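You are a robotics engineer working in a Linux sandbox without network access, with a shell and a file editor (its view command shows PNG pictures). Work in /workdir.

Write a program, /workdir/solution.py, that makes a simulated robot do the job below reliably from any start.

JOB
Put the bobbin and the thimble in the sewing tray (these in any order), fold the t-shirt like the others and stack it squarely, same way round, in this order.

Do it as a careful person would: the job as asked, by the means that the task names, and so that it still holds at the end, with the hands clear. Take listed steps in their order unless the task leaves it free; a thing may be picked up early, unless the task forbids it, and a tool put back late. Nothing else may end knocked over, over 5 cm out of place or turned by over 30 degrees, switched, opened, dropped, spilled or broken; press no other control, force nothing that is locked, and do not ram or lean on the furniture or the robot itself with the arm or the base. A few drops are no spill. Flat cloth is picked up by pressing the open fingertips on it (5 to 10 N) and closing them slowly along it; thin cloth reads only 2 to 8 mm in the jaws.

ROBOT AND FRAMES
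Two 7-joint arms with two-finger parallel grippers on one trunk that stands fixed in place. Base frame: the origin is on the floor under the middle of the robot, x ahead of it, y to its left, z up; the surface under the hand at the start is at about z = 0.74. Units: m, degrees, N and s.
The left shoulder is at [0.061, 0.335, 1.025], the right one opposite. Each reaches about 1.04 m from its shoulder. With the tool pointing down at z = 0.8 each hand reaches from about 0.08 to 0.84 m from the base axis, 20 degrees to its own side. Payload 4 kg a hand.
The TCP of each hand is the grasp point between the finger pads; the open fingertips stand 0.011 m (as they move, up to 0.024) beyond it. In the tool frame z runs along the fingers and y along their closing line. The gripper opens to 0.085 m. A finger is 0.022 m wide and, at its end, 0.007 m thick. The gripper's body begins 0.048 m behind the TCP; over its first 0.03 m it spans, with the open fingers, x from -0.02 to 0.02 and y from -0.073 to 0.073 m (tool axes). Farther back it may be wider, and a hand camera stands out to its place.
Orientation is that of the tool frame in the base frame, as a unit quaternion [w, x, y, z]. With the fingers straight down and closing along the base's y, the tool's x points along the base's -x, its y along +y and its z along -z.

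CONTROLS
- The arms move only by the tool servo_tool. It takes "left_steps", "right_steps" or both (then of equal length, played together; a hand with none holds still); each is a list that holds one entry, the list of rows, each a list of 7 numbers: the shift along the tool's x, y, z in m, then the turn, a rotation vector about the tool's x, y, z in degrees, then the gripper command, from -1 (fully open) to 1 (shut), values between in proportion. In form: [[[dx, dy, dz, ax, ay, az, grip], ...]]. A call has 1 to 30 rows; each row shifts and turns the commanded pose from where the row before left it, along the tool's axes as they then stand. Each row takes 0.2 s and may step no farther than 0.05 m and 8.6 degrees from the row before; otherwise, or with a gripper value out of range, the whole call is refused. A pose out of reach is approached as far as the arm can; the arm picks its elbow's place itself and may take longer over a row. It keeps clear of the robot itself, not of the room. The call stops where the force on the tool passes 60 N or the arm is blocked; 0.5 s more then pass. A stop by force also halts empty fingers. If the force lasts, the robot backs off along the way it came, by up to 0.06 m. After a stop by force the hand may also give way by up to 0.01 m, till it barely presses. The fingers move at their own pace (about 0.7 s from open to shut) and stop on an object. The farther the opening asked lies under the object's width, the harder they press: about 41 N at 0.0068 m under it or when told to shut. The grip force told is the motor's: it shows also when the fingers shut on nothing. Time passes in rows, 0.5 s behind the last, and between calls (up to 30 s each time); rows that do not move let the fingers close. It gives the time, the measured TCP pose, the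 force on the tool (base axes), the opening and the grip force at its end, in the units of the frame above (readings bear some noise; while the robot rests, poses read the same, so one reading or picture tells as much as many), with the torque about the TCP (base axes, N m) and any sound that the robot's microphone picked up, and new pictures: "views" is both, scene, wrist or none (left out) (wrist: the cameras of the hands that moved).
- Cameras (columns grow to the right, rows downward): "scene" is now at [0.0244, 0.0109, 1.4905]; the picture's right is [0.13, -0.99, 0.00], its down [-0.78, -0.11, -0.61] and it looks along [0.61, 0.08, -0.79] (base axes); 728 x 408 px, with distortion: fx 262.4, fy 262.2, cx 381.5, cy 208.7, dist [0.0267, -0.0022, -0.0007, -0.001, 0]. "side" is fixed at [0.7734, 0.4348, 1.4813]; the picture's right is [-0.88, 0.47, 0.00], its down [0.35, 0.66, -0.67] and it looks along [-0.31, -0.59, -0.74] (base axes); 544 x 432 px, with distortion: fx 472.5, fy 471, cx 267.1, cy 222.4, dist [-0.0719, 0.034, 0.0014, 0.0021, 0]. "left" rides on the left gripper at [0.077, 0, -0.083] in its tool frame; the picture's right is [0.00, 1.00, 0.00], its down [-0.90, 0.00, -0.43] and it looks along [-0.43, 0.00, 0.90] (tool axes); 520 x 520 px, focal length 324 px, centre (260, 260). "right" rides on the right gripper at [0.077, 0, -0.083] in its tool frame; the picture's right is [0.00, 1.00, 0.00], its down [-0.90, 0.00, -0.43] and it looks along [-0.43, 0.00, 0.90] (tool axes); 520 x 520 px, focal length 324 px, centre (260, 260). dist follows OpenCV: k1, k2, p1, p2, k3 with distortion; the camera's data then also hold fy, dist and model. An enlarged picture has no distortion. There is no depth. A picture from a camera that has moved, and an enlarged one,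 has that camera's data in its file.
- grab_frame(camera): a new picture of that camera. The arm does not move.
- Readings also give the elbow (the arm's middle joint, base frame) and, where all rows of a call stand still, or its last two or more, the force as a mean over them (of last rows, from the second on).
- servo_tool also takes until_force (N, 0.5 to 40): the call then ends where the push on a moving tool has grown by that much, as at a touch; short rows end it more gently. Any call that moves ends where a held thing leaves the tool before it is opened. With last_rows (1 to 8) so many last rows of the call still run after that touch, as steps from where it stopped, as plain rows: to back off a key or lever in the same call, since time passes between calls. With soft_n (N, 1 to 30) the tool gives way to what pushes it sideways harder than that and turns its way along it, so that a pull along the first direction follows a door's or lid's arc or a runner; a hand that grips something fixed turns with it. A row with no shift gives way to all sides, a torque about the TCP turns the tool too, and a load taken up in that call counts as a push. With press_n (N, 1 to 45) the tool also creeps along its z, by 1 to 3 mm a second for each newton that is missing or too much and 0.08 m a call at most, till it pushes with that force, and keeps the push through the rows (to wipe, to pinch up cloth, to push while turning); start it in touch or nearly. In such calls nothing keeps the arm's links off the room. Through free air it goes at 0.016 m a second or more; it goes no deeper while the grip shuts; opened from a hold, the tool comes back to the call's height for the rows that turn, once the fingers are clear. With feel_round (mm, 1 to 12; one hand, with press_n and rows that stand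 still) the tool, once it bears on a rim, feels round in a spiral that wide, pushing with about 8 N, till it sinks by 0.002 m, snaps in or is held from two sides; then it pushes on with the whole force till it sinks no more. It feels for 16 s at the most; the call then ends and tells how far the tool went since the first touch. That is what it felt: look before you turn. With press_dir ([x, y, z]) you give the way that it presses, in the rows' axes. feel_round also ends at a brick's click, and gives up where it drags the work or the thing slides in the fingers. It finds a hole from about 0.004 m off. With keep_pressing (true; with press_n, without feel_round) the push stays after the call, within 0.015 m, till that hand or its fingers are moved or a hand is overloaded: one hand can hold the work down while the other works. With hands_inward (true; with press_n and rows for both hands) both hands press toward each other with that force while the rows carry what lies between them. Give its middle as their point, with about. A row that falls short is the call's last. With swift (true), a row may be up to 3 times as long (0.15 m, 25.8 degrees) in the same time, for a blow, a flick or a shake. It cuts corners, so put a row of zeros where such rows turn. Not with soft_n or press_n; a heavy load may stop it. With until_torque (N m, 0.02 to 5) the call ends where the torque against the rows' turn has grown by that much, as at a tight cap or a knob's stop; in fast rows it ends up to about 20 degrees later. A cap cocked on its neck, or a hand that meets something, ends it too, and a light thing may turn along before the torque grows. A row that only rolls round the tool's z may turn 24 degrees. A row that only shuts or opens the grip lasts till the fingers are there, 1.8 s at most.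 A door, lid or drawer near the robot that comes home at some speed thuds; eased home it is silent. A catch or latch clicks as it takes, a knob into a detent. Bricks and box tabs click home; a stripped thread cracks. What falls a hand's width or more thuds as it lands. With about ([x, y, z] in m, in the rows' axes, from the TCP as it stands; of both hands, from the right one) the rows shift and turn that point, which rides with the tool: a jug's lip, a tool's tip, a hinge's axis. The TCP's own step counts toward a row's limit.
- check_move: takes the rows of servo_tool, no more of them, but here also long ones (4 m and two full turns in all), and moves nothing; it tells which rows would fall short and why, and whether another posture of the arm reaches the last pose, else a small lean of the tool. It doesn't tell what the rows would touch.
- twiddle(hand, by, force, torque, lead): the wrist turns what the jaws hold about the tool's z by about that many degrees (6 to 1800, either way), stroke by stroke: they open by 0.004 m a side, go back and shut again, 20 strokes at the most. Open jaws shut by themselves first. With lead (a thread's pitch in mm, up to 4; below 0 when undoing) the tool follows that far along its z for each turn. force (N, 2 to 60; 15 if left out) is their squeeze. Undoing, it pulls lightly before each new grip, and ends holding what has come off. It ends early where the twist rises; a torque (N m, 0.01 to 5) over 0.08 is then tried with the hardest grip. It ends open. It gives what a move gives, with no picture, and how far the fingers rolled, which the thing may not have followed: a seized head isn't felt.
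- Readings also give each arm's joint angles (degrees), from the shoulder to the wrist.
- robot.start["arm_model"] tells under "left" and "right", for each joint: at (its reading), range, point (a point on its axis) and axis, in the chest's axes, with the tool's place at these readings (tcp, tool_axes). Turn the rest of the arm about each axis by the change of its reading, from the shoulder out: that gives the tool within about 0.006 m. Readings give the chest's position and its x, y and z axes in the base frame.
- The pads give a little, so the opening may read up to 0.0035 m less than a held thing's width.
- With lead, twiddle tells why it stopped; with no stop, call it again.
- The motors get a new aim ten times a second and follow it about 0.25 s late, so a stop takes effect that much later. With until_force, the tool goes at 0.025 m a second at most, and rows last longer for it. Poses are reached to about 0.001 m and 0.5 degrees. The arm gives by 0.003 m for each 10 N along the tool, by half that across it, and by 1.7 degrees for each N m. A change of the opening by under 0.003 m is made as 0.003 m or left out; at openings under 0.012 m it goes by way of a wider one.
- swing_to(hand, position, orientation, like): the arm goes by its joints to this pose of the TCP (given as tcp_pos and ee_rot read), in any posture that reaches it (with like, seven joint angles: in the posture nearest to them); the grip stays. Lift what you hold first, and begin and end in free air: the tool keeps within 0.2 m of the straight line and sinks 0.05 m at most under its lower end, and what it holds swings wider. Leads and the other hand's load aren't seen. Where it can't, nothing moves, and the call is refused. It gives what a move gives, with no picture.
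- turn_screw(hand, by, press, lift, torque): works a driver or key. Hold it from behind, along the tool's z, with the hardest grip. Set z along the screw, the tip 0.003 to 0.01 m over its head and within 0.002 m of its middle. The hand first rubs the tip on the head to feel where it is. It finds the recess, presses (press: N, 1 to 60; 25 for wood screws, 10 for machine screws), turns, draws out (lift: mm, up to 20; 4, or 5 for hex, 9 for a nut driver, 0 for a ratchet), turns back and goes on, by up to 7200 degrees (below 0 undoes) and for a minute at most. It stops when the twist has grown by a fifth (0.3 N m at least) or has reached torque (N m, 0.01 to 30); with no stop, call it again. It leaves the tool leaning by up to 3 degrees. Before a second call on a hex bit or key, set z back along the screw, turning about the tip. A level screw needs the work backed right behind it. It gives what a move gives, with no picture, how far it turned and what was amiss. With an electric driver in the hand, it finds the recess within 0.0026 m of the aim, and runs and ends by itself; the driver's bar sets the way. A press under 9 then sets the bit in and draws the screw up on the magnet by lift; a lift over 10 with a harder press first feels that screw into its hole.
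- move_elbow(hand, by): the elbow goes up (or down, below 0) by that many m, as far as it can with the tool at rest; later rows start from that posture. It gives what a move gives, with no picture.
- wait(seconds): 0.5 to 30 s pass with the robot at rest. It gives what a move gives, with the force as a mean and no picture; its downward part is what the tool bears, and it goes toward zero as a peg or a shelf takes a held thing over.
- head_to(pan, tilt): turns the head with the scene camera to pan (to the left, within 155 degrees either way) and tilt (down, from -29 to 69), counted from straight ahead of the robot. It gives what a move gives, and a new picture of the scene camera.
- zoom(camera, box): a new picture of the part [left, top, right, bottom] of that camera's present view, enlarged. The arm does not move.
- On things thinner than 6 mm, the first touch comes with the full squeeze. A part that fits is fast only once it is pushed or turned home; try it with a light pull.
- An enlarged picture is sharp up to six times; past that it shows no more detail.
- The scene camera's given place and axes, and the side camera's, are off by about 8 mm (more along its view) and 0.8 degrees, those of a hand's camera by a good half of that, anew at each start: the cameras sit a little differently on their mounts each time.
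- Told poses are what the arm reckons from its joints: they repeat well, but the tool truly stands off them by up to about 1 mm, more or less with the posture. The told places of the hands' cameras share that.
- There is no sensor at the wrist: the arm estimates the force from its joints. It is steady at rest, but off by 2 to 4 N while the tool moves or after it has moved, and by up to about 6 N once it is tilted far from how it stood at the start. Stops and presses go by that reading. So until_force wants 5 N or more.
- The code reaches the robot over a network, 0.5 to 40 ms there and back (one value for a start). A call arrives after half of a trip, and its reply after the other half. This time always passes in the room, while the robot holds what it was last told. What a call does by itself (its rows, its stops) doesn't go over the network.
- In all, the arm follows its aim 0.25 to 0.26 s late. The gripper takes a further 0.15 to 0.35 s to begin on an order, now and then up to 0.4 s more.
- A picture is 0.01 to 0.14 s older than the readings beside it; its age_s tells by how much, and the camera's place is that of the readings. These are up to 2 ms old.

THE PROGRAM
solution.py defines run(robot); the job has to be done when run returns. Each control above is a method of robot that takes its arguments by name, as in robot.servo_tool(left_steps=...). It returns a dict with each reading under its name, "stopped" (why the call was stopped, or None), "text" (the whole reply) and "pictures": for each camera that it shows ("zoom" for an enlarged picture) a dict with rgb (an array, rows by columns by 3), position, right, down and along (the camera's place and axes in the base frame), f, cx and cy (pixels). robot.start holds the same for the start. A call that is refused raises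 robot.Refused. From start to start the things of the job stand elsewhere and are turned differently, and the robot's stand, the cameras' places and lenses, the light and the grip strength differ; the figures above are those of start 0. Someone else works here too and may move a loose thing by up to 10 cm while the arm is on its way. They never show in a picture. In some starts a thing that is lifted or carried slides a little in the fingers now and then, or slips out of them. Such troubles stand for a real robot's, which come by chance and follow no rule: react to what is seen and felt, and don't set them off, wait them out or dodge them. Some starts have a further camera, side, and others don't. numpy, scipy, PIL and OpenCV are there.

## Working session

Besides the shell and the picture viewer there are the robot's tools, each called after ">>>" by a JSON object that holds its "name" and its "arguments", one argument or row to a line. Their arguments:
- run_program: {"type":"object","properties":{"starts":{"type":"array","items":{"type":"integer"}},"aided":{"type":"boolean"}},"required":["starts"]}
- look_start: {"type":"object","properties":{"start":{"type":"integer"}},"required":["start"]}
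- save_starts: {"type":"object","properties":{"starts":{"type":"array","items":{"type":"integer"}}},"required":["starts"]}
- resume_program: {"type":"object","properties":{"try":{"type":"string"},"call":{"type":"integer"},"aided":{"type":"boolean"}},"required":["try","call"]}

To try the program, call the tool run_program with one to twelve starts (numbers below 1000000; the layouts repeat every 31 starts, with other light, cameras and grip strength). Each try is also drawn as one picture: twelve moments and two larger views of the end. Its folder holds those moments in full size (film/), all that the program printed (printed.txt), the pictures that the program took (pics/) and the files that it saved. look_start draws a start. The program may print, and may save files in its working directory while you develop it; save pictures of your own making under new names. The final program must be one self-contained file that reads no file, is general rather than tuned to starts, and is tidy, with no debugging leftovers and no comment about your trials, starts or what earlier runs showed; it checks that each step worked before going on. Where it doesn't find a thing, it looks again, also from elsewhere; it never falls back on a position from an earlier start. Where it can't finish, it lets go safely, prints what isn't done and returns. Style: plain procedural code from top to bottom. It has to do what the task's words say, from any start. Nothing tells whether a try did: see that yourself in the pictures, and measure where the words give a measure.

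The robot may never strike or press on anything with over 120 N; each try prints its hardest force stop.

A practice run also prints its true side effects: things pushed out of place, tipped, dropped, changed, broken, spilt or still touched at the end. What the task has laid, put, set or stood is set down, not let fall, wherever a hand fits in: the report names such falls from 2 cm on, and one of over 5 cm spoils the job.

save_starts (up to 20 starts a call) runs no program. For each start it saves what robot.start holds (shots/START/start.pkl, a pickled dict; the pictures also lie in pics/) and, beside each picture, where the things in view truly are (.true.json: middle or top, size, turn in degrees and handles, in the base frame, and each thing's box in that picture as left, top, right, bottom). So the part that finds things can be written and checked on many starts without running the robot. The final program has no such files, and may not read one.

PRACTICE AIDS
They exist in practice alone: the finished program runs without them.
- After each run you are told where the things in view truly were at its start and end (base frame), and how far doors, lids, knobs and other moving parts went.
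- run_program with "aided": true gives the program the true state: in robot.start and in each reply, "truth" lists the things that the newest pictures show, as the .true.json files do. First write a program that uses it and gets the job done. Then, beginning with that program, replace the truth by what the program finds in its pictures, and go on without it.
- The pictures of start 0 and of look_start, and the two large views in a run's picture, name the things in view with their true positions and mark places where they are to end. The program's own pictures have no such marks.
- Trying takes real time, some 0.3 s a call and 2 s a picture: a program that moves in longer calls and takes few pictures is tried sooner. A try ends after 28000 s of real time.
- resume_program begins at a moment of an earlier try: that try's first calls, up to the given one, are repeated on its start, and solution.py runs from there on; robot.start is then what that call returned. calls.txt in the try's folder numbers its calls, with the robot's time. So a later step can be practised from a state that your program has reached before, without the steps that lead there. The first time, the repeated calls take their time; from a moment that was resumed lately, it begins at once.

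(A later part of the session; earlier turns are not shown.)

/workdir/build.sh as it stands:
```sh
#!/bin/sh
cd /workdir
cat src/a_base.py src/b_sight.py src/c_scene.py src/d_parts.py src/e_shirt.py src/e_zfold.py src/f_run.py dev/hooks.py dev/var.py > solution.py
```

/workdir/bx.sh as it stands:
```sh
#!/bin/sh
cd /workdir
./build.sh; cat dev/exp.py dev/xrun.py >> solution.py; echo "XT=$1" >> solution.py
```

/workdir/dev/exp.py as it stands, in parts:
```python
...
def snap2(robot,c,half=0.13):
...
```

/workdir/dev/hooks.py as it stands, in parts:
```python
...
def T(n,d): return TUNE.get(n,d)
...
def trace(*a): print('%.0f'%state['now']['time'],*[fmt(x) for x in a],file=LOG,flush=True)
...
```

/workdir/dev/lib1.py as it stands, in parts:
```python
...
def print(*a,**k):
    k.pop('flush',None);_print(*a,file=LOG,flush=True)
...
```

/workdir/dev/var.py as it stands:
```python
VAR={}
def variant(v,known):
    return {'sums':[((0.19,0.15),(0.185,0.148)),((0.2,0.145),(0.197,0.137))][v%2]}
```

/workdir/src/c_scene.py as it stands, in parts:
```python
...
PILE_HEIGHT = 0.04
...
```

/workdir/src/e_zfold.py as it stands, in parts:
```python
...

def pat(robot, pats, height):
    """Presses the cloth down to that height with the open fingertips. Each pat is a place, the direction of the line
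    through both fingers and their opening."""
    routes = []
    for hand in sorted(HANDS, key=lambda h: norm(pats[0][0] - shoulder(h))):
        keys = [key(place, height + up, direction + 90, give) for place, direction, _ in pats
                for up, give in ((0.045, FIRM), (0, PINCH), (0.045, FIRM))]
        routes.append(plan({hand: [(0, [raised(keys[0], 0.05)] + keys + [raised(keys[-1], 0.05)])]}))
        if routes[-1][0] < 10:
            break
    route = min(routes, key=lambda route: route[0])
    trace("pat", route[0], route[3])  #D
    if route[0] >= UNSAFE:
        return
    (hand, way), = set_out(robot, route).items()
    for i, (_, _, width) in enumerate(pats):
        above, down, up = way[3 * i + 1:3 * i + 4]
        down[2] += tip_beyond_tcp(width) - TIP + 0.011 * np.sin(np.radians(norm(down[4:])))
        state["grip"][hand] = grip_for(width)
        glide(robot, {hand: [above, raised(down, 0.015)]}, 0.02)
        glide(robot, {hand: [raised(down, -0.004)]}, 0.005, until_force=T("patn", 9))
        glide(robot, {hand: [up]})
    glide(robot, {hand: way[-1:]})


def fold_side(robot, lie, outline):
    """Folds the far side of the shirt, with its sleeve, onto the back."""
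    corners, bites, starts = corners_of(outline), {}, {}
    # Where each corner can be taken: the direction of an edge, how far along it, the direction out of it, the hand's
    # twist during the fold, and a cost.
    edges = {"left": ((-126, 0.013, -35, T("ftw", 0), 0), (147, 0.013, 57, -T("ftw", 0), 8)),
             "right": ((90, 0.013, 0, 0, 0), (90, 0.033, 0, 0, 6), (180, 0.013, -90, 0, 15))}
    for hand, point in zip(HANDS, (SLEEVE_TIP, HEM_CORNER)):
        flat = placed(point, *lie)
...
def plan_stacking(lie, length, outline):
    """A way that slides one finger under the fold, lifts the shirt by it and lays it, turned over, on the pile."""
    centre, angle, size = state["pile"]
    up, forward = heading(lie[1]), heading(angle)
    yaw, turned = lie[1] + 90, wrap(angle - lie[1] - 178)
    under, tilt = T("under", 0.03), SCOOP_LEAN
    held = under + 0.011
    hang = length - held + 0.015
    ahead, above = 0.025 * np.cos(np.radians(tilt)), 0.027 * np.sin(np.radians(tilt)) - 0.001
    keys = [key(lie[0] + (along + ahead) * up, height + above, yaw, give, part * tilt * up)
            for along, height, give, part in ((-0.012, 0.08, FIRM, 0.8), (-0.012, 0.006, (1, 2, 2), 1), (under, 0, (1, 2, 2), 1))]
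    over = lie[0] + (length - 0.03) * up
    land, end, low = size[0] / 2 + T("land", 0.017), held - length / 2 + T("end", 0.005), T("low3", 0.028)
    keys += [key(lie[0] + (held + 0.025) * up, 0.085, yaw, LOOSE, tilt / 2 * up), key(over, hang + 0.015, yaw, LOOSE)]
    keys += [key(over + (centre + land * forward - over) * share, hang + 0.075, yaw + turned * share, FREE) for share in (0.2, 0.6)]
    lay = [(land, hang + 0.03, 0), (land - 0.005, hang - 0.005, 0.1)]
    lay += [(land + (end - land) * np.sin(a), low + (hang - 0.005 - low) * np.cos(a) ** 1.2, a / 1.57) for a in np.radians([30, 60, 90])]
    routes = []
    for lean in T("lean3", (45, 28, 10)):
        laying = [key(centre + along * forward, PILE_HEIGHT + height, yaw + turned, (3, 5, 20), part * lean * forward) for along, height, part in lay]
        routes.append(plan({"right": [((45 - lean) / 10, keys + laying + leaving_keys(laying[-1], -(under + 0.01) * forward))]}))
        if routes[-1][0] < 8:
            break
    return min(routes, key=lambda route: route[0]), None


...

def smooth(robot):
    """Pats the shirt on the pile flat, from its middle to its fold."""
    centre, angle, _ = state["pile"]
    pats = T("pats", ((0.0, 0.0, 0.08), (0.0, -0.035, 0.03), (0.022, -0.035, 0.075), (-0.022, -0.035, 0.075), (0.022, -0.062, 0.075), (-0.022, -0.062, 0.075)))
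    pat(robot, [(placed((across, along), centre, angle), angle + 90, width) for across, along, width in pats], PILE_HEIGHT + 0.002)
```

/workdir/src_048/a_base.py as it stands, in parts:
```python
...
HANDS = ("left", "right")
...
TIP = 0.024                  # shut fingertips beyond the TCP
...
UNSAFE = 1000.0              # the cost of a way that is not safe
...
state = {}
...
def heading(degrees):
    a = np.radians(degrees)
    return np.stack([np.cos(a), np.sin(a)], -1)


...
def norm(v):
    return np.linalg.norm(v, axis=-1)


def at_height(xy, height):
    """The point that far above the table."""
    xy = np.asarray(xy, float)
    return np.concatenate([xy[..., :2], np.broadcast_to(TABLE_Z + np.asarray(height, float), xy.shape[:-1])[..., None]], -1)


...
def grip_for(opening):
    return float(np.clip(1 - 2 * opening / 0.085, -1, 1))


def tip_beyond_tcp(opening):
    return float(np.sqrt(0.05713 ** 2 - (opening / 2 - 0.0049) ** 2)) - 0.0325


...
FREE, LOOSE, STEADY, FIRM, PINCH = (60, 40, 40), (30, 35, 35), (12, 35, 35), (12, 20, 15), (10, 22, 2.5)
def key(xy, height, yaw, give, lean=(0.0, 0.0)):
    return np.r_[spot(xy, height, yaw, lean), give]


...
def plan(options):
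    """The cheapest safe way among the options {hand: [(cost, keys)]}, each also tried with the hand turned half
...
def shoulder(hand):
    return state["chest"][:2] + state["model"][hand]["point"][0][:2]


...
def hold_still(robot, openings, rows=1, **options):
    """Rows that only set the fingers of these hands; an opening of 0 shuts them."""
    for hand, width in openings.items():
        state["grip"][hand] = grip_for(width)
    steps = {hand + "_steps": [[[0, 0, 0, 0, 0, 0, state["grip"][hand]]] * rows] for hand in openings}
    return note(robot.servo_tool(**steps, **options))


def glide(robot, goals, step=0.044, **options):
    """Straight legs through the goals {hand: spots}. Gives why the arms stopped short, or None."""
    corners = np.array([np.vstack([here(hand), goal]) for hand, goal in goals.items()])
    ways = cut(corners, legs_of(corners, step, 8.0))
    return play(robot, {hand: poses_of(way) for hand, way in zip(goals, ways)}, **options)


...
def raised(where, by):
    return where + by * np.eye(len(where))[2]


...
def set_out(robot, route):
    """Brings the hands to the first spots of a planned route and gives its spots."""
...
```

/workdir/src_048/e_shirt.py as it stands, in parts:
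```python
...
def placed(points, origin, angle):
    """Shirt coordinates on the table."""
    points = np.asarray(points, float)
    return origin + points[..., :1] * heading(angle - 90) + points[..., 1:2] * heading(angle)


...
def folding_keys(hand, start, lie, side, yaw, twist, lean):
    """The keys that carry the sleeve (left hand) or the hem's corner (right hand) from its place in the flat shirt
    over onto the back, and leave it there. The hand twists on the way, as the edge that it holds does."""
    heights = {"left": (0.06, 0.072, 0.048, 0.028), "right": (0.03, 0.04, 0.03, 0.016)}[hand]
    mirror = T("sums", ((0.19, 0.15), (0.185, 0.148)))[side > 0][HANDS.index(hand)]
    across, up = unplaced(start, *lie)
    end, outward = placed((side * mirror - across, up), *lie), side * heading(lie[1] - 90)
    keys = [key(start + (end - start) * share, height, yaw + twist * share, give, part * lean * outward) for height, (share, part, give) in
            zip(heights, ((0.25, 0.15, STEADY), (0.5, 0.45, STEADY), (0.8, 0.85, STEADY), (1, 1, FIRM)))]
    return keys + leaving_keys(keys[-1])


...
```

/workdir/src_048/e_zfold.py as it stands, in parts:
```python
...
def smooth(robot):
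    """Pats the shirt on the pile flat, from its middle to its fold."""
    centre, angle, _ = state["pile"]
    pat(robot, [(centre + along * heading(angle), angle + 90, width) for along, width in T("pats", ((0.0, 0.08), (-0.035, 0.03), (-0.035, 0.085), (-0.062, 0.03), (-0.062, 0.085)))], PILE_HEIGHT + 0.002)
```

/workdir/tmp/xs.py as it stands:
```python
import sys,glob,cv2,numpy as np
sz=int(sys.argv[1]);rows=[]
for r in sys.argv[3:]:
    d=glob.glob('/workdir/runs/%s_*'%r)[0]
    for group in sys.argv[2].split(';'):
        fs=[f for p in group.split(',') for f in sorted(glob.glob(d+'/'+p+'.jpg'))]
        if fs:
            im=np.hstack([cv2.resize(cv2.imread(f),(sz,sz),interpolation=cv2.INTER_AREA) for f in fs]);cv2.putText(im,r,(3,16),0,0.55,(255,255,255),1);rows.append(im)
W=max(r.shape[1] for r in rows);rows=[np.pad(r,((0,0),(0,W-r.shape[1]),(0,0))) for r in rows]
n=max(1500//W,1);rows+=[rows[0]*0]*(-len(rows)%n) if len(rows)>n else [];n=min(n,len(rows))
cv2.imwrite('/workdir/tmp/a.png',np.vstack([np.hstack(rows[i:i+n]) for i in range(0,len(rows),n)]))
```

>>> {"name": "resume_program", "arguments": {
  "try": "045_start639",
  "call": 159
}}

```text
start 639: the program ran to its end; ended at 470 s after 38 calls; force stops 0; side effects: baby tee is still touched; picture: runs/055_start639/film.png
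truly, at the start (base frame, m): bobbin middle [0.47, -0.067, 0.759], turned 98.0 degrees; tee tray top [0.482, 0.09, 0.744], turned 0.0 degrees; thimble middle [0.314, 0.005, 0.751], turned -105.0 degrees; baby t-shirt middle [0.557, -0.185, 0.763], its own corners (two of the hem, then the upper outer ends) [[0.61, -0.237, 0.775], [0.458, -0.23, 0.742], [0.548, -0.088, 0.741], [0.63, -0.22, 0.767]], the middle of its top edge [0.621, -0.234, 0.742], 25% lying open; sewing tray middle [0.482, 0.09, 0.754], turned 0.0 degrees; reel divider middle [0.443, 0.24, 0.771], turned 0.0 degrees; end cheek middle [0.405, 0.225, 0.771], turned 0.0 degrees; reel divider middle [0.481, 0.24, 0.771], turned 0.0 degrees; end cheek middle [0.519, 0.225, 0.771], turned 0.0 degrees; reel divider middle [0.367, 0.24, 0.771], turned 0.0 degrees; reel divider middle [0.557, 0.24, 0.771], turned 0.0 degrees; upright holder middle [0.462, 0.24, 0.747], turned 0.0 degrees; folded baby t-shirt middle [0.453, -0.436, 0.77], turned -92.0 degrees; folded baby t-shirt middle [0.461, -0.436, 0.75], turned -95.0 degrees; rod knob middle [0.367, 0.425, 0.759], turned -180.0 degrees
truly, at the end (base frame, m): bobbin middle [0.458, 0.095, 0.763], turned 147.0 degrees; tee tray top [0.482, 0.09, 0.744], turned 0.0 degrees; thimble middle [0.508, 0.09, 0.755], turned -60.0 degrees; baby t-shirt middle [0.554, -0.437, 0.892], its own corners (two of the hem, then the upper outer ends) [[0.499, -0.407, 0.798], [0.542, -0.49, 0.818], [0.564, -0.421, 0.9], [0.549, -0.386, 0.786]], the middle of its top edge [0.541, -0.439, 0.815], 14% lying open; folded baby t-shirt middle [0.453, -0.436, 0.77], turned -92.0 degrees; folded baby t-shirt middle [0.461, -0.436, 0.75], turned -95.0 degrees; reel rod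 middle [0.4, 0.428, 0.764], turned -180.0 degrees; guide bar middle [0.336, 0.425, 0.764], turned -180.0 degrees; rod knob middle [0.367, 0.425, 0.759], turned -180.0 degrees; rod holder middle [0.367, 0.425, 0.752], turned -90.0 degrees; dispenser board middle [0.531, 0.425, 0.75], turned -90.0 degrees; reel divider middle [0.367, 0.24, 0.771], turned 0.0 degrees; reel divider middle [0.443, 0.24, 0.771], turned 0.0 degrees; end cheek middle [0.405, 0.225, 0.771], turned 0.0 degrees; reel divider middle [0.481, 0.24, 0.771], turned 0.0 degrees; upright holder middle [0.462, 0.24, 0.747], turned 0.0 degrees
```

```bash
cd /workdir && python3 tmp/xs.py 170 'mside*;mscene*' 055
```

```text
(no output)
```

View /workdir/tmp/a.png

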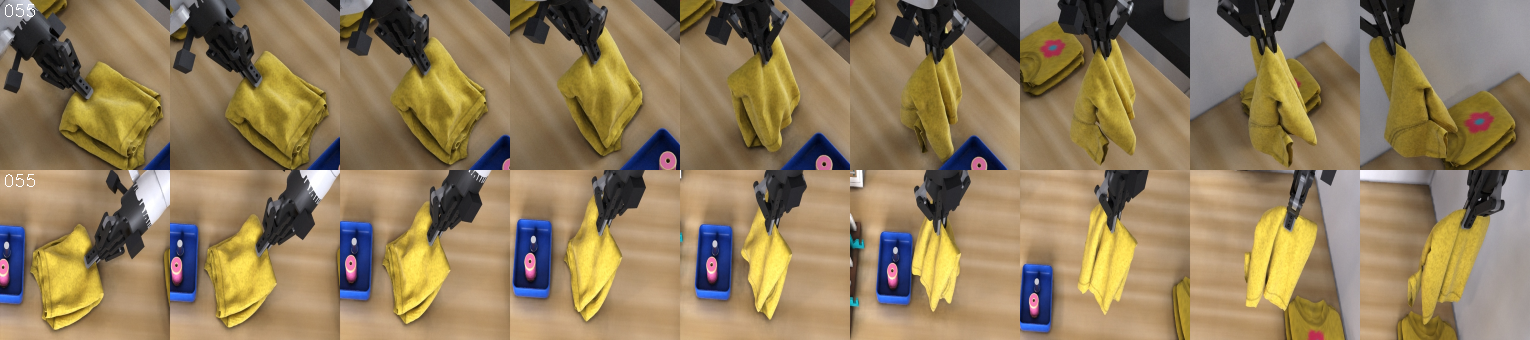

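```bash
cd /workdir && python3 - <<'EOF'
p='src/e_zfold.py';s=open(p).read()
old=s[s.index("    keys += [key(lie[0] + (held + 0.025) * up"):s.index("    keys += [key(over + (centre + land")]
new='''    peel = T("peel", (0.028, 0.045, 0.0))
    over = lie[0] + (length - T("over", 0.01)) * up
    keys += [key(lie[0] + (held + peel[0]) * up, peel[1], yaw, LOOSE, peel[2] * tilt * up), key(over, hang + 0.015, yaw, LOOSE)]
'''
s=s.replace(old,new);open(p,'w').write(s)
EOF
sh bx.sh "{'run':'045','film':2,'under':0.008,'pats_too':1,'low3':0.028,'land':0.022,'end':0.012}"
```

```text
(no output)
```

>>> {"name": "resume_program", "arguments": {
  "try": "045_start639",
  "call": 159
}}

```text
start 639: the program ran to its end; ended at 471 s after 38 calls; force stops 0; side effects: baby tee is still touched; picture: runs/056_start639/film.png
truly, at the start (base frame, m): bobbin middle [0.47, -0.067, 0.759], turned 98.0 degrees; tee tray top [0.482, 0.09, 0.744], turned 0.0 degrees; thimble middle [0.314, 0.005, 0.751], turned -105.0 degrees; baby t-shirt middle [0.557, -0.185, 0.763], its own corners (two of the hem, then the upper outer ends) [[0.61, -0.237, 0.775], [0.458, -0.23, 0.742], [0.548, -0.088, 0.741], [0.63, -0.22, 0.767]], the middle of its top edge [0.621, -0.234, 0.742], 25% lying open; sewing tray middle [0.482, 0.09, 0.754], turned 0.0 degrees; reel divider middle [0.443, 0.24, 0.771], turned 0.0 degrees; end cheek middle [0.405, 0.225, 0.771], turned 0.0 degrees; reel divider middle [0.481, 0.24, 0.771], turned 0.0 degrees; end cheek middle [0.519, 0.225, 0.771], turned 0.0 degrees; reel divider middle [0.367, 0.24, 0.771], turned 0.0 degrees; reel divider middle [0.557, 0.24, 0.771], turned 0.0 degrees; upright holder middle [0.462, 0.24, 0.747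], turned 0.0 degrees; folded baby t-shirt middle [0.453, -0.436, 0.77], turned -92.0 degrees; folded baby t-shirt middle [0.461, -0.436, 0.75], turned -95.0 degrees; rod knob middle [0.367, 0.425, 0.759], turned -180.0 degrees
truly, at the end (base frame, m): bobbin middle [0.458, 0.095, 0.763], turned 147.0 degrees; tee tray top [0.482, 0.09, 0.744], turned 0.0 degrees; thimble middle [0.508, 0.09, 0.755], turned -60.0 degrees; baby t-shirt middle [0.554, -0.44, 0.892], its own corners (two of the hem, then the upper outer ends) [[0.497, -0.396, 0.805], [0.529, -0.489, 0.819], [0.564, -0.422, 0.896], [0.558, -0.395, 0.785]], the middle of its top edge [0.537, -0.437, 0.814], 15% lying open; folded baby t-shirt middle [0.453, -0.436, 0.77], turned -92.0 degrees; folded baby t-shirt middle [0.461, -0.436, 0.75], turned -95.0 degrees; reel rod middle [0.4, 0.428, 0.764], turned -180.0 degrees; guide bar middle [0.336, 0.425, 0.764], turned -180.0 degrees; rod knob middle [0.367, 0.425, 0.759], turned -180.0 degrees; rod holder middle [0.367, 0.425, 0.752], turned -90.0 degrees; dispenser board middle [0.531, 0.425, 0.75], turned -90.0 degrees; reel divider middle [0.367, 0.24, 0.771], turned 0.0 degrees; reel divider middle [0.443, 0.24, 0.771], turned 0.0 degrees; end cheek middle [0.405, 0.225, 0.771], turned 0.0 degrees; reel divider middle [0.481, 0.24, 0.771], turned 0.0 degrees; upright holder middle [0.462, 0.24, 0.747], turned 0.0 degrees
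```

```bash
cd /workdir && python3 tmp/xs.py 170 'mside*;mscene*' 056
```

```text
(no output)
```

View /workdir/tmp/a.png

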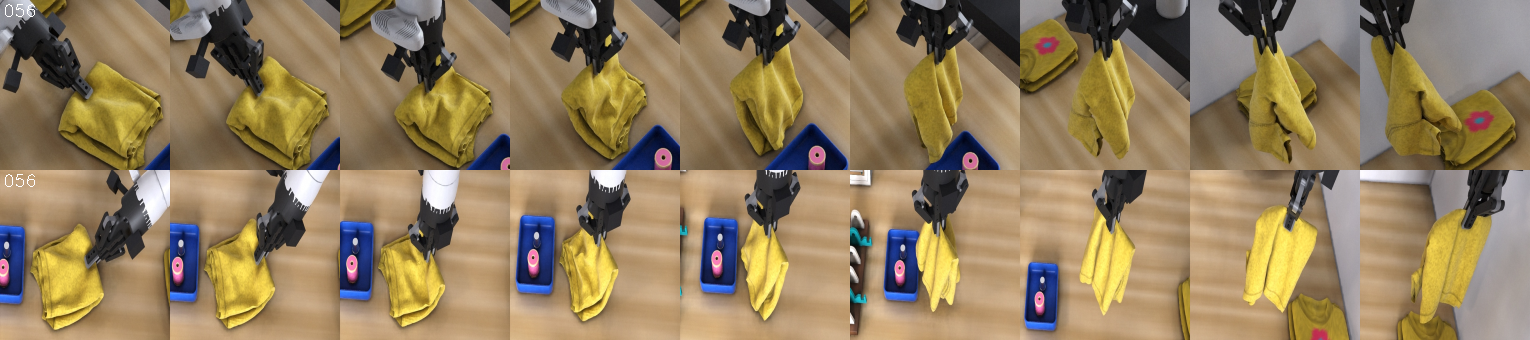

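```bash
cd /workdir && cp src_048/e_zfold.py src/e_zfold.py && python3 - <<'EOF'
p='src/e_zfold.py';s=open(p).read()
old=s[s.index("def pat(robot"):s.index("def fold_side(")]
s=s.replace(old,'')
old=s[s.index("def smooth(robot)"):]
new='''def set_out_nearer(robot, keys):
    """Sets out on these keys with the hand that has the better way. Gives the hand and its spots, or None."""
    routes = []
    for hand in sorted(HANDS, key=lambda h: norm(keys[0][:2] - shoulder(h))):
        routes.append(plan({hand: [(0, [raised(keys[0], 0.04)] + keys + [raised(keys[-1], 0.04)])]}))
        if routes[-1][0] < 10:
            break
    route = min(routes, key=lambda route: route[0])
    trace("pat", route[0], route[3])  #D
    return next(iter(set_out(robot, route).items())) if route[0] < UNSAFE else None


def smooth(robot):
    """Strokes the corners of the fold outward, should they stand up, and pats the shirt on the pile flat."""
    lie = state["pile"][:2]
    low = PILE_HEIGHT + T("sh", 0.022)
    strokes = [key(placed((side * across, along), *lie), low + up, lie[1] + 180 + side * T("sy", 20), give) for side in (-1, 1)
               for across, along, up, give in ((0.018, -0.005, 0.045, FIRM), (0.018, -0.005, 0, PINCH), (0.07, -0.08, 0, PINCH), (0.07, -0.08, 0.045, FIRM))]
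    pats = T("pats", ((0.0, 0.0, 0.08), (0.0, -0.035, 0.03), (0.022, -0.035, 0.075), (-0.022, -0.035, 0.075), (0.022, -0.062, 0.075), (-0.022, -0.062, 0.075)))
    taken = set_out_nearer(robot, strokes + [key(placed(pat[:2], *lie), PILE_HEIGHT + 0.002 + up, lie[1] + 180, give) for pat in pats
                                             for up, give in ((0.045, FIRM), (0, PINCH), (0.045, FIRM))])
    if not taken:
        return
    hand, way = taken
    hold_still(robot, {hand: 0.025})
    glide(robot, {hand: way[1:9]}, 0.015)
    if T("film", 0): snap2(robot, at_height(lie[0], 0.05))  #D
    for i, (_, _, width) in enumerate(pats):
        above, down, up = way[3 * i + 9:3 * i + 12]
        down[2] += tip_beyond_tcp(width) - TIP + 0.011 * np.sin(np.radians(norm(down[4:])))
        state["grip"][hand] = grip_for(width)
        glide(robot, {hand: [above, raised(down, 0.015)]}, 0.02)
        glide(robot, {hand: [raised(down, -0.004)]}, 0.005, until_force=T("patn", 9))
        glide(robot, {hand: [up]})
    glide(robot, {hand: way[-1:]})
'''
s=s.replace(old,new);open(p,'w').write(s)
EOF
sh bx.sh "{'run':'045','film':1,'pats_too':1}"
```

```text
(no output)
```

>>> {"name": "resume_program", "arguments": {
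  "try": "045_start639",
  "call": 159
}}

```text
start 639: the program ran to its end; ended at 540 s after 70 calls; force stops 0; side effects: none; picture: runs/057_start639/film.png
truly, at the start (base frame, m): bobbin middle [0.47, -0.067, 0.759], turned 98.0 degrees; tee tray top [0.482, 0.09, 0.744], turned 0.0 degrees; thimble middle [0.314, 0.005, 0.751], turned -105.0 degrees; baby t-shirt middle [0.557, -0.185, 0.763], its own corners (two of the hem, then the upper outer ends) [[0.61, -0.237, 0.775], [0.458, -0.23, 0.742], [0.548, -0.088, 0.741], [0.63, -0.22, 0.767]], the middle of its top edge [0.621, -0.234, 0.742], 25% lying open; sewing tray middle [0.482, 0.09, 0.754], turned 0.0 degrees; reel divider middle [0.443, 0.24, 0.771], turned 0.0 degrees; end cheek middle [0.405, 0.225, 0.771], turned 0.0 degrees; reel divider middle [0.481, 0.24, 0.771], turned 0.0 degrees; end cheek middle [0.519, 0.225, 0.771], turned 0.0 degrees; reel divider middle [0.367, 0.24, 0.771], turned 0.0 degrees; reel divider middle [0.557, 0.24, 0.771], turned 0.0 degrees; upright holder middle [0.462, 0.24, 0.747], turned 0.0 degrees; folded baby t-shirt middle [0.453, -0.436, 0.77], turned -92.0 degrees; folded baby t-shirt middle [0.461, -0.436, 0.75], turned -95.0 degrees; rod knob middle [0.367, 0.425, 0.759], turned -180.0 degrees
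truly, at the end (base frame, m): bobbin middle [0.458, 0.095, 0.763], turned 147.0 degrees; tee tray top [0.482, 0.09, 0.744], turned 0.0 degrees; thimble middle [0.508, 0.09, 0.755], turned -60.0 degrees; baby t-shirt middle [0.424, -0.425, 0.792], its own corners (two of the hem, then the upper outer ends) [[0.506, -0.414, 0.789], [0.51, -0.478, 0.8], [0.433, -0.403, 0.803], [0.469, -0.398, 0.797]], the middle of its top edge [0.501, -0.442, 0.792], 27% lying open; folded baby t-shirt middle [0.453, -0.436, 0.77], turned -92.0 degrees; folded baby t-shirt middle [0.461, -0.436, 0.75], turned -95.0 degrees; reel rod middle [0.4, 0.428, 0.764], turned -180.0 degrees; guide bar middle [0.336, 0.425, 0.764], turned -180.0 degrees; rod knob middle [0.367, 0.425, 0.759], turned -180.0 degrees; rod holder middle [0.367, 0.425, 0.752], turned -90.0 degrees; dispenser board middle [0.531, 0.425, 0.75], turned -90.0 degrees; reel divider middle [0.367, 0.24, 0.771], turned 0.0 degrees; reel divider middle [0.443, 0.24, 0.771], turned 0.0 degrees; end cheek middle [0.405, 0.225, 0.771], turned 0.0 degrees; reel divider middle [0.481, 0.24, 0.771], turned 0.0 degrees; upright holder middle [0.462, 0.24, 0.747], turned 0.0 degrees
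```

```bash
cd /workdir && grep -hE "scooped|check|pat" runs/057_*/log.txt; python3 tmp/xs.py 200 'mside0[367],pre,preH,end,endH' 057
```

```text
439 TUNE /workdir/runs/045_start639 0 {'run': '045', 'film': 1, 'pats_too': 1}
460 scooped 0.0048 [   0.479   -0.112    0.761 -159.939  -18.862   51.663]
487 pat 4.769 {'right': 0}
540 check ([-0.001 -0.014] -1 [0.182 0.162] [0.163 0.158])
```

View /workdir/tmp/a.png

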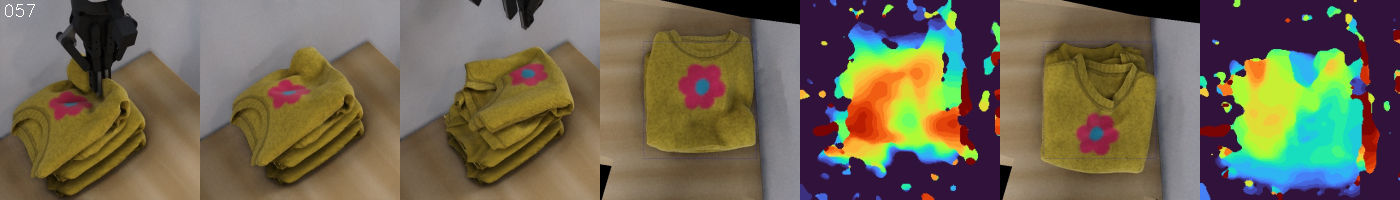

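```bash
cd /workdir && cp src_048/e_zfold.py src/e_zfold.py && python3 - <<'EOF'
p='src/e_zfold.py';s=open(p).read()
old=s[s.index("    pat(robot, [(centre + along * heading(angle)"):]
new='''    pats = T("pats", ((0.0, 0.0, 0.08), (0.0, -0.035, 0.03), (0.022, -0.035, 0.075), (-0.022, -0.035, 0.075), (0.022, -0.062, 0.075), (-0.022, -0.062, 0.075)))
    pat(robot, [(placed((across, along), centre, angle), angle + 90, width) for across, along, width in pats], PILE_HEIGHT + 0.002)
'''
s=s.replace(old,new)
s=s.replace('''    up, forward = heading(lie[1]), heading(angle)
''','''    lie, centre = (placed((T("aside", 0.0), 0), *lie), lie[1]), placed((-T("aside", 0.0), 0), centre, angle)
    up, forward = heading(lie[1]), heading(angle)
''')
open(p,'w').write(s)
EOF
sh bx.sh "{'run':'045','film':1,'under':0.008,'pats_too':1,'low3':0.02,'land':0.022,'end':0.012,'aside':0.01}"
```

```text
(no output)
```

>>> {"name": "resume_program", "arguments": {
  "try": "045_start639",
  "call": 159
}}

```text
start 639: the program ran to its end; ended at 528 s after 64 calls; force stops 0; side effects: none; picture: runs/058_start639/film.png
truly, at the start (base frame, m): bobbin middle [0.47, -0.067, 0.759], turned 98.0 degrees; tee tray top [0.482, 0.09, 0.744], turned 0.0 degrees; thimble middle [0.314, 0.005, 0.751], turned -105.0 degrees; baby t-shirt middle [0.557, -0.185, 0.763], its own corners (two of the hem, then the upper outer ends) [[0.61, -0.237, 0.775], [0.458, -0.23, 0.742], [0.548, -0.088, 0.741], [0.63, -0.22, 0.767]], the middle of its top edge [0.621, -0.234, 0.742], 25% lying open; sewing tray middle [0.482, 0.09, 0.754], turned 0.0 degrees; reel divider middle [0.443, 0.24, 0.771], turned 0.0 degrees; end cheek middle [0.405, 0.225, 0.771], turned 0.0 degrees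; reel divider middle [0.481, 0.24, 0.771], turned 0.0 degrees; end cheek middle [0.519, 0.225, 0.771], turned 0.0 degrees; reel divider middle [0.367, 0.24, 0.771], turned 0.0 degrees; reel divider middle [0.557, 0.24, 0.771], turned 0.0 degrees; upright holder middle [0.462, 0.24, 0.747], turned 0.0 degrees; folded baby t-shirt middle [0.453, -0.436, 0.77], turned -92.0 degrees; folded baby t-shirt middle [0.461, -0.436, 0.75], turned -95.0 degrees; rod knob middle [0.367, 0.425, 0.759], turned -180.0 degrees
truly, at the end (base frame, m): bobbin middle [0.458, 0.095, 0.763], turned 147.0 degrees; tee tray top [0.482, 0.09, 0.744], turned 0.0 degrees; thimble middle [0.508, 0.09, 0.755], turned -60.0 degrees; baby t-shirt middle [0.433, -0.43, 0.793], its own corners (two of the hem, then the upper outer ends) [[0.493, -0.416, 0.784], [0.512, -0.502, 0.782], [0.441, -0.41, 0.809], [0.467, -0.412, 0.79]], the middle of its top edge [0.526, -0.439, 0.784], 29% lying open; folded baby t-shirt middle [0.453, -0.436, 0.77], turned -92.0 degrees; folded baby t-shirt middle [0.461, -0.436, 0.75], turned -95.0 degrees; reel rod middle [0.4, 0.428, 0.764], turned -180.0 degrees; guide bar middle [0.336, 0.425, 0.764], turned -180.0 degrees; rod knob middle [0.367, 0.425, 0.759], turned -180.0 degrees; rod holder middle [0.367, 0.425, 0.752], turned -90.0 degrees; dispenser board middle [0.531, 0.425, 0.75], turned -90.0 degrees; reel divider middle [0.367, 0.24, 0.771], turned 0.0 degrees; reel divider middle [0.443, 0.24, 0.771], turned 0.0 degrees; end cheek middle [0.405, 0.225, 0.771], turned 0.0 degrees; reel divider middle [0.481, 0.24, 0.771], turned 0.0 degrees; upright holder middle [0.462, 0.24, 0.747], turned 0.0 degrees
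```

```bash
cd /workdir && sh bx.sh "{'run':'045','film':1,'under':0.02,'pats_too':1,'low3':0.02,'land':0.022,'end':0.012,'aside':0.01}"
```

```text
(no output)
```

>>> {"name": "resume_program", "arguments": {
  "try": "045_start639",
  "call": 159
}}

```text
start 639: the program ran to its end; ended at 529 s after 65 calls; force stops 0; side effects: none; picture: runs/059_start639/film.png
truly, at the start (base frame, m): bobbin middle [0.47, -0.067, 0.759], turned 98.0 degrees; tee tray top [0.482, 0.09, 0.744], turned 0.0 degrees; thimble middle [0.314, 0.005, 0.751], turned -105.0 degrees; baby t-shirt middle [0.557, -0.185, 0.763], its own corners (two of the hem, then the upper outer ends) [[0.61, -0.237, 0.775], [0.458, -0.23, 0.742], [0.548, -0.088, 0.741], [0.63, -0.22, 0.767]], the middle of its top edge [0.621, -0.234, 0.742], 25% lying open; sewing tray middle [0.482, 0.09, 0.754], turned 0.0 degrees; reel divider middle [0.443, 0.24, 0.771], turned 0.0 degrees; end cheek middle [0.405, 0.225, 0.771], turned 0.0 degrees; reel divider middle [0.481, 0.24, 0.771], turned 0.0 degrees; end cheek middle [0.519, 0.225, 0.771], turned 0.0 degrees; reel divider middle [0.367, 0.24, 0.771], turned 0.0 degrees; reel divider middle [0.557, 0.24, 0.771], turned 0.0 degrees; upright holder middle [0.462, 0.24, 0.747], turned 0.0 degrees; folded baby t-shirt middle [0.453, -0.436, 0.77], turned -92.0 degrees; folded baby t-shirt middle [0.461, -0.436, 0.75], turned -95.0 degrees; rod knob middle [0.367, 0.425, 0.759], turned -180.0 degrees
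truly, at the end (base frame, m): bobbin middle [0.458, 0.095, 0.763], turned 147.0 degrees; tee tray top [0.482, 0.09, 0.744], turned 0.0 degrees; thimble middle [0.508, 0.09, 0.755], turned -60.0 degrees; baby t-shirt middle [0.446, -0.432, 0.794], its own corners (two of the hem, then the upper outer ends) [[0.501, -0.421, 0.786], [0.515, -0.508, 0.782], [0.451, -0.412, 0.809], [0.479, -0.416, 0.796]], the middle of its top edge [0.541, -0.439, 0.781], 29% lying open; folded baby t-shirt middle [0.453, -0.436, 0.77], turned -92.0 degrees; folded baby t-shirt middle [0.461, -0.436, 0.75], turned -95.0 degrees; reel rod middle [0.4, 0.428, 0.764], turned -180.0 degrees; guide bar middle [0.336, 0.425, 0.764], turned -180.0 degrees; rod knob middle [0.367, 0.425, 0.759], turned -180.0 degrees; rod holder middle [0.367, 0.425, 0.752], turned -90.0 degrees; dispenser board middle [0.531, 0.425, 0.75], turned -90.0 degrees; reel divider middle [0.367, 0.24, 0.771], turned 0.0 degrees; reel divider middle [0.443, 0.24, 0.771], turned 0.0 degrees; end cheek middle [0.405, 0.225, 0.771], turned 0.0 degrees; reel divider middle [0.481, 0.24, 0.771], turned 0.0 degrees; upright holder middle [0.462, 0.24, 0.747], turned 0.0 degrees
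```

```bash
cd /workdir && grep -hE "scooped|check" runs/05[89]_*/log.txt; python3 tmp/xs.py 185 'mside0[1236],pre,preH,end,endH' 058 059
```

```text
458 scooped 0.0053 [   0.496   -0.13     0.762 -160.038  -18.779   51.696]
528 check ([-0.001 -0.007] 2 [0.176 0.156] [0.163 0.158])
458 scooped 0.0056 [   0.492   -0.118    0.762 -160.014  -18.789   51.689]
529 check ([0.002 0.002] -1 [0.18  0.159] [0.163 0.158])
```

View /workdir/tmp/a.png

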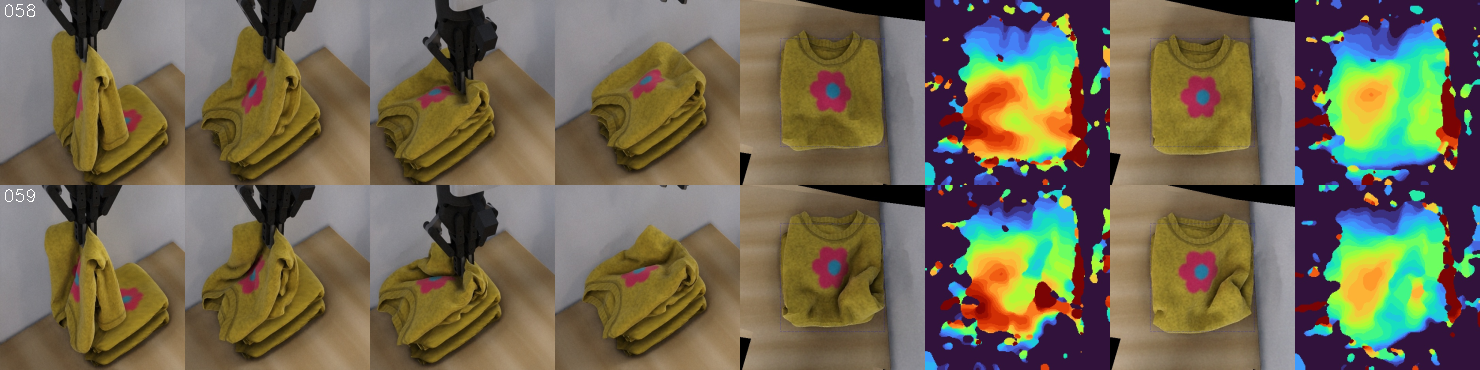

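```bash
cd /workdir && for r in 043 044 045; do grep -h scooped runs/${r}_*/log.txt | awk '{printf "%.1f ",$3*1000}'; echo; done; python3 - <<'EOF'
p='src/e_zfold.py';s=open(p).read()
s=s.replace('T("aside", 0.0)','T("aside", 0.01)').replace('T("under", 0.03)','T("under", 0.01)').replace('T("land", 0.017)','T("land", 0.025)').replace('T("end", 0.005)','T("end", 0.015)').replace('T("low3", 0.028)','T("low3", 0.02)')
open(p,'w').write(s)
p='src/e_shirt.py';s=open(p).read()
s=s.replace('((0.19, 0.15), (0.185, 0.148))','((0.2, 0.145), (0.197, 0.137))')
open(p,'w').write(s)
open('dev/var.py','w').write('''VAR={}
def variant(v,known):
    return [{'under':0.009,'aside':0.01},{'under':0.014,'aside':0.005}][v%2]
''')
EOF
./build.sh; python3 -c "
for s in range(700,731): print(s,s%31,end='; ')"
```

```text
6.3 7.6 4.8 5.5 6.7 4.7 7.5 6.5 5.9 6.4 6.4 7.2 
5.3 5.2 6.4 7.6 8.0 5.6 7.9 6.5 6.9 6.4 5.3 5.2 
6.8 6.5 7.5 6.5 4.4 7.1 5.2 4.3 4.8 6.8 4.9 
700 18; 701 19; 702 20; 703 21; 704 22; 705 23; 706 24; 707 25; 708 26; 709 27; 710 28; 711 29; 712 30; 713 0; 714 1; 715 2; 716 3; 717 4; 718 5; 719 6; 720 7; 721 8; 722 9; 723 10; 724 11; 725 12; 726 13; 727 14; 728 15; 729 16; 730 17; 
```

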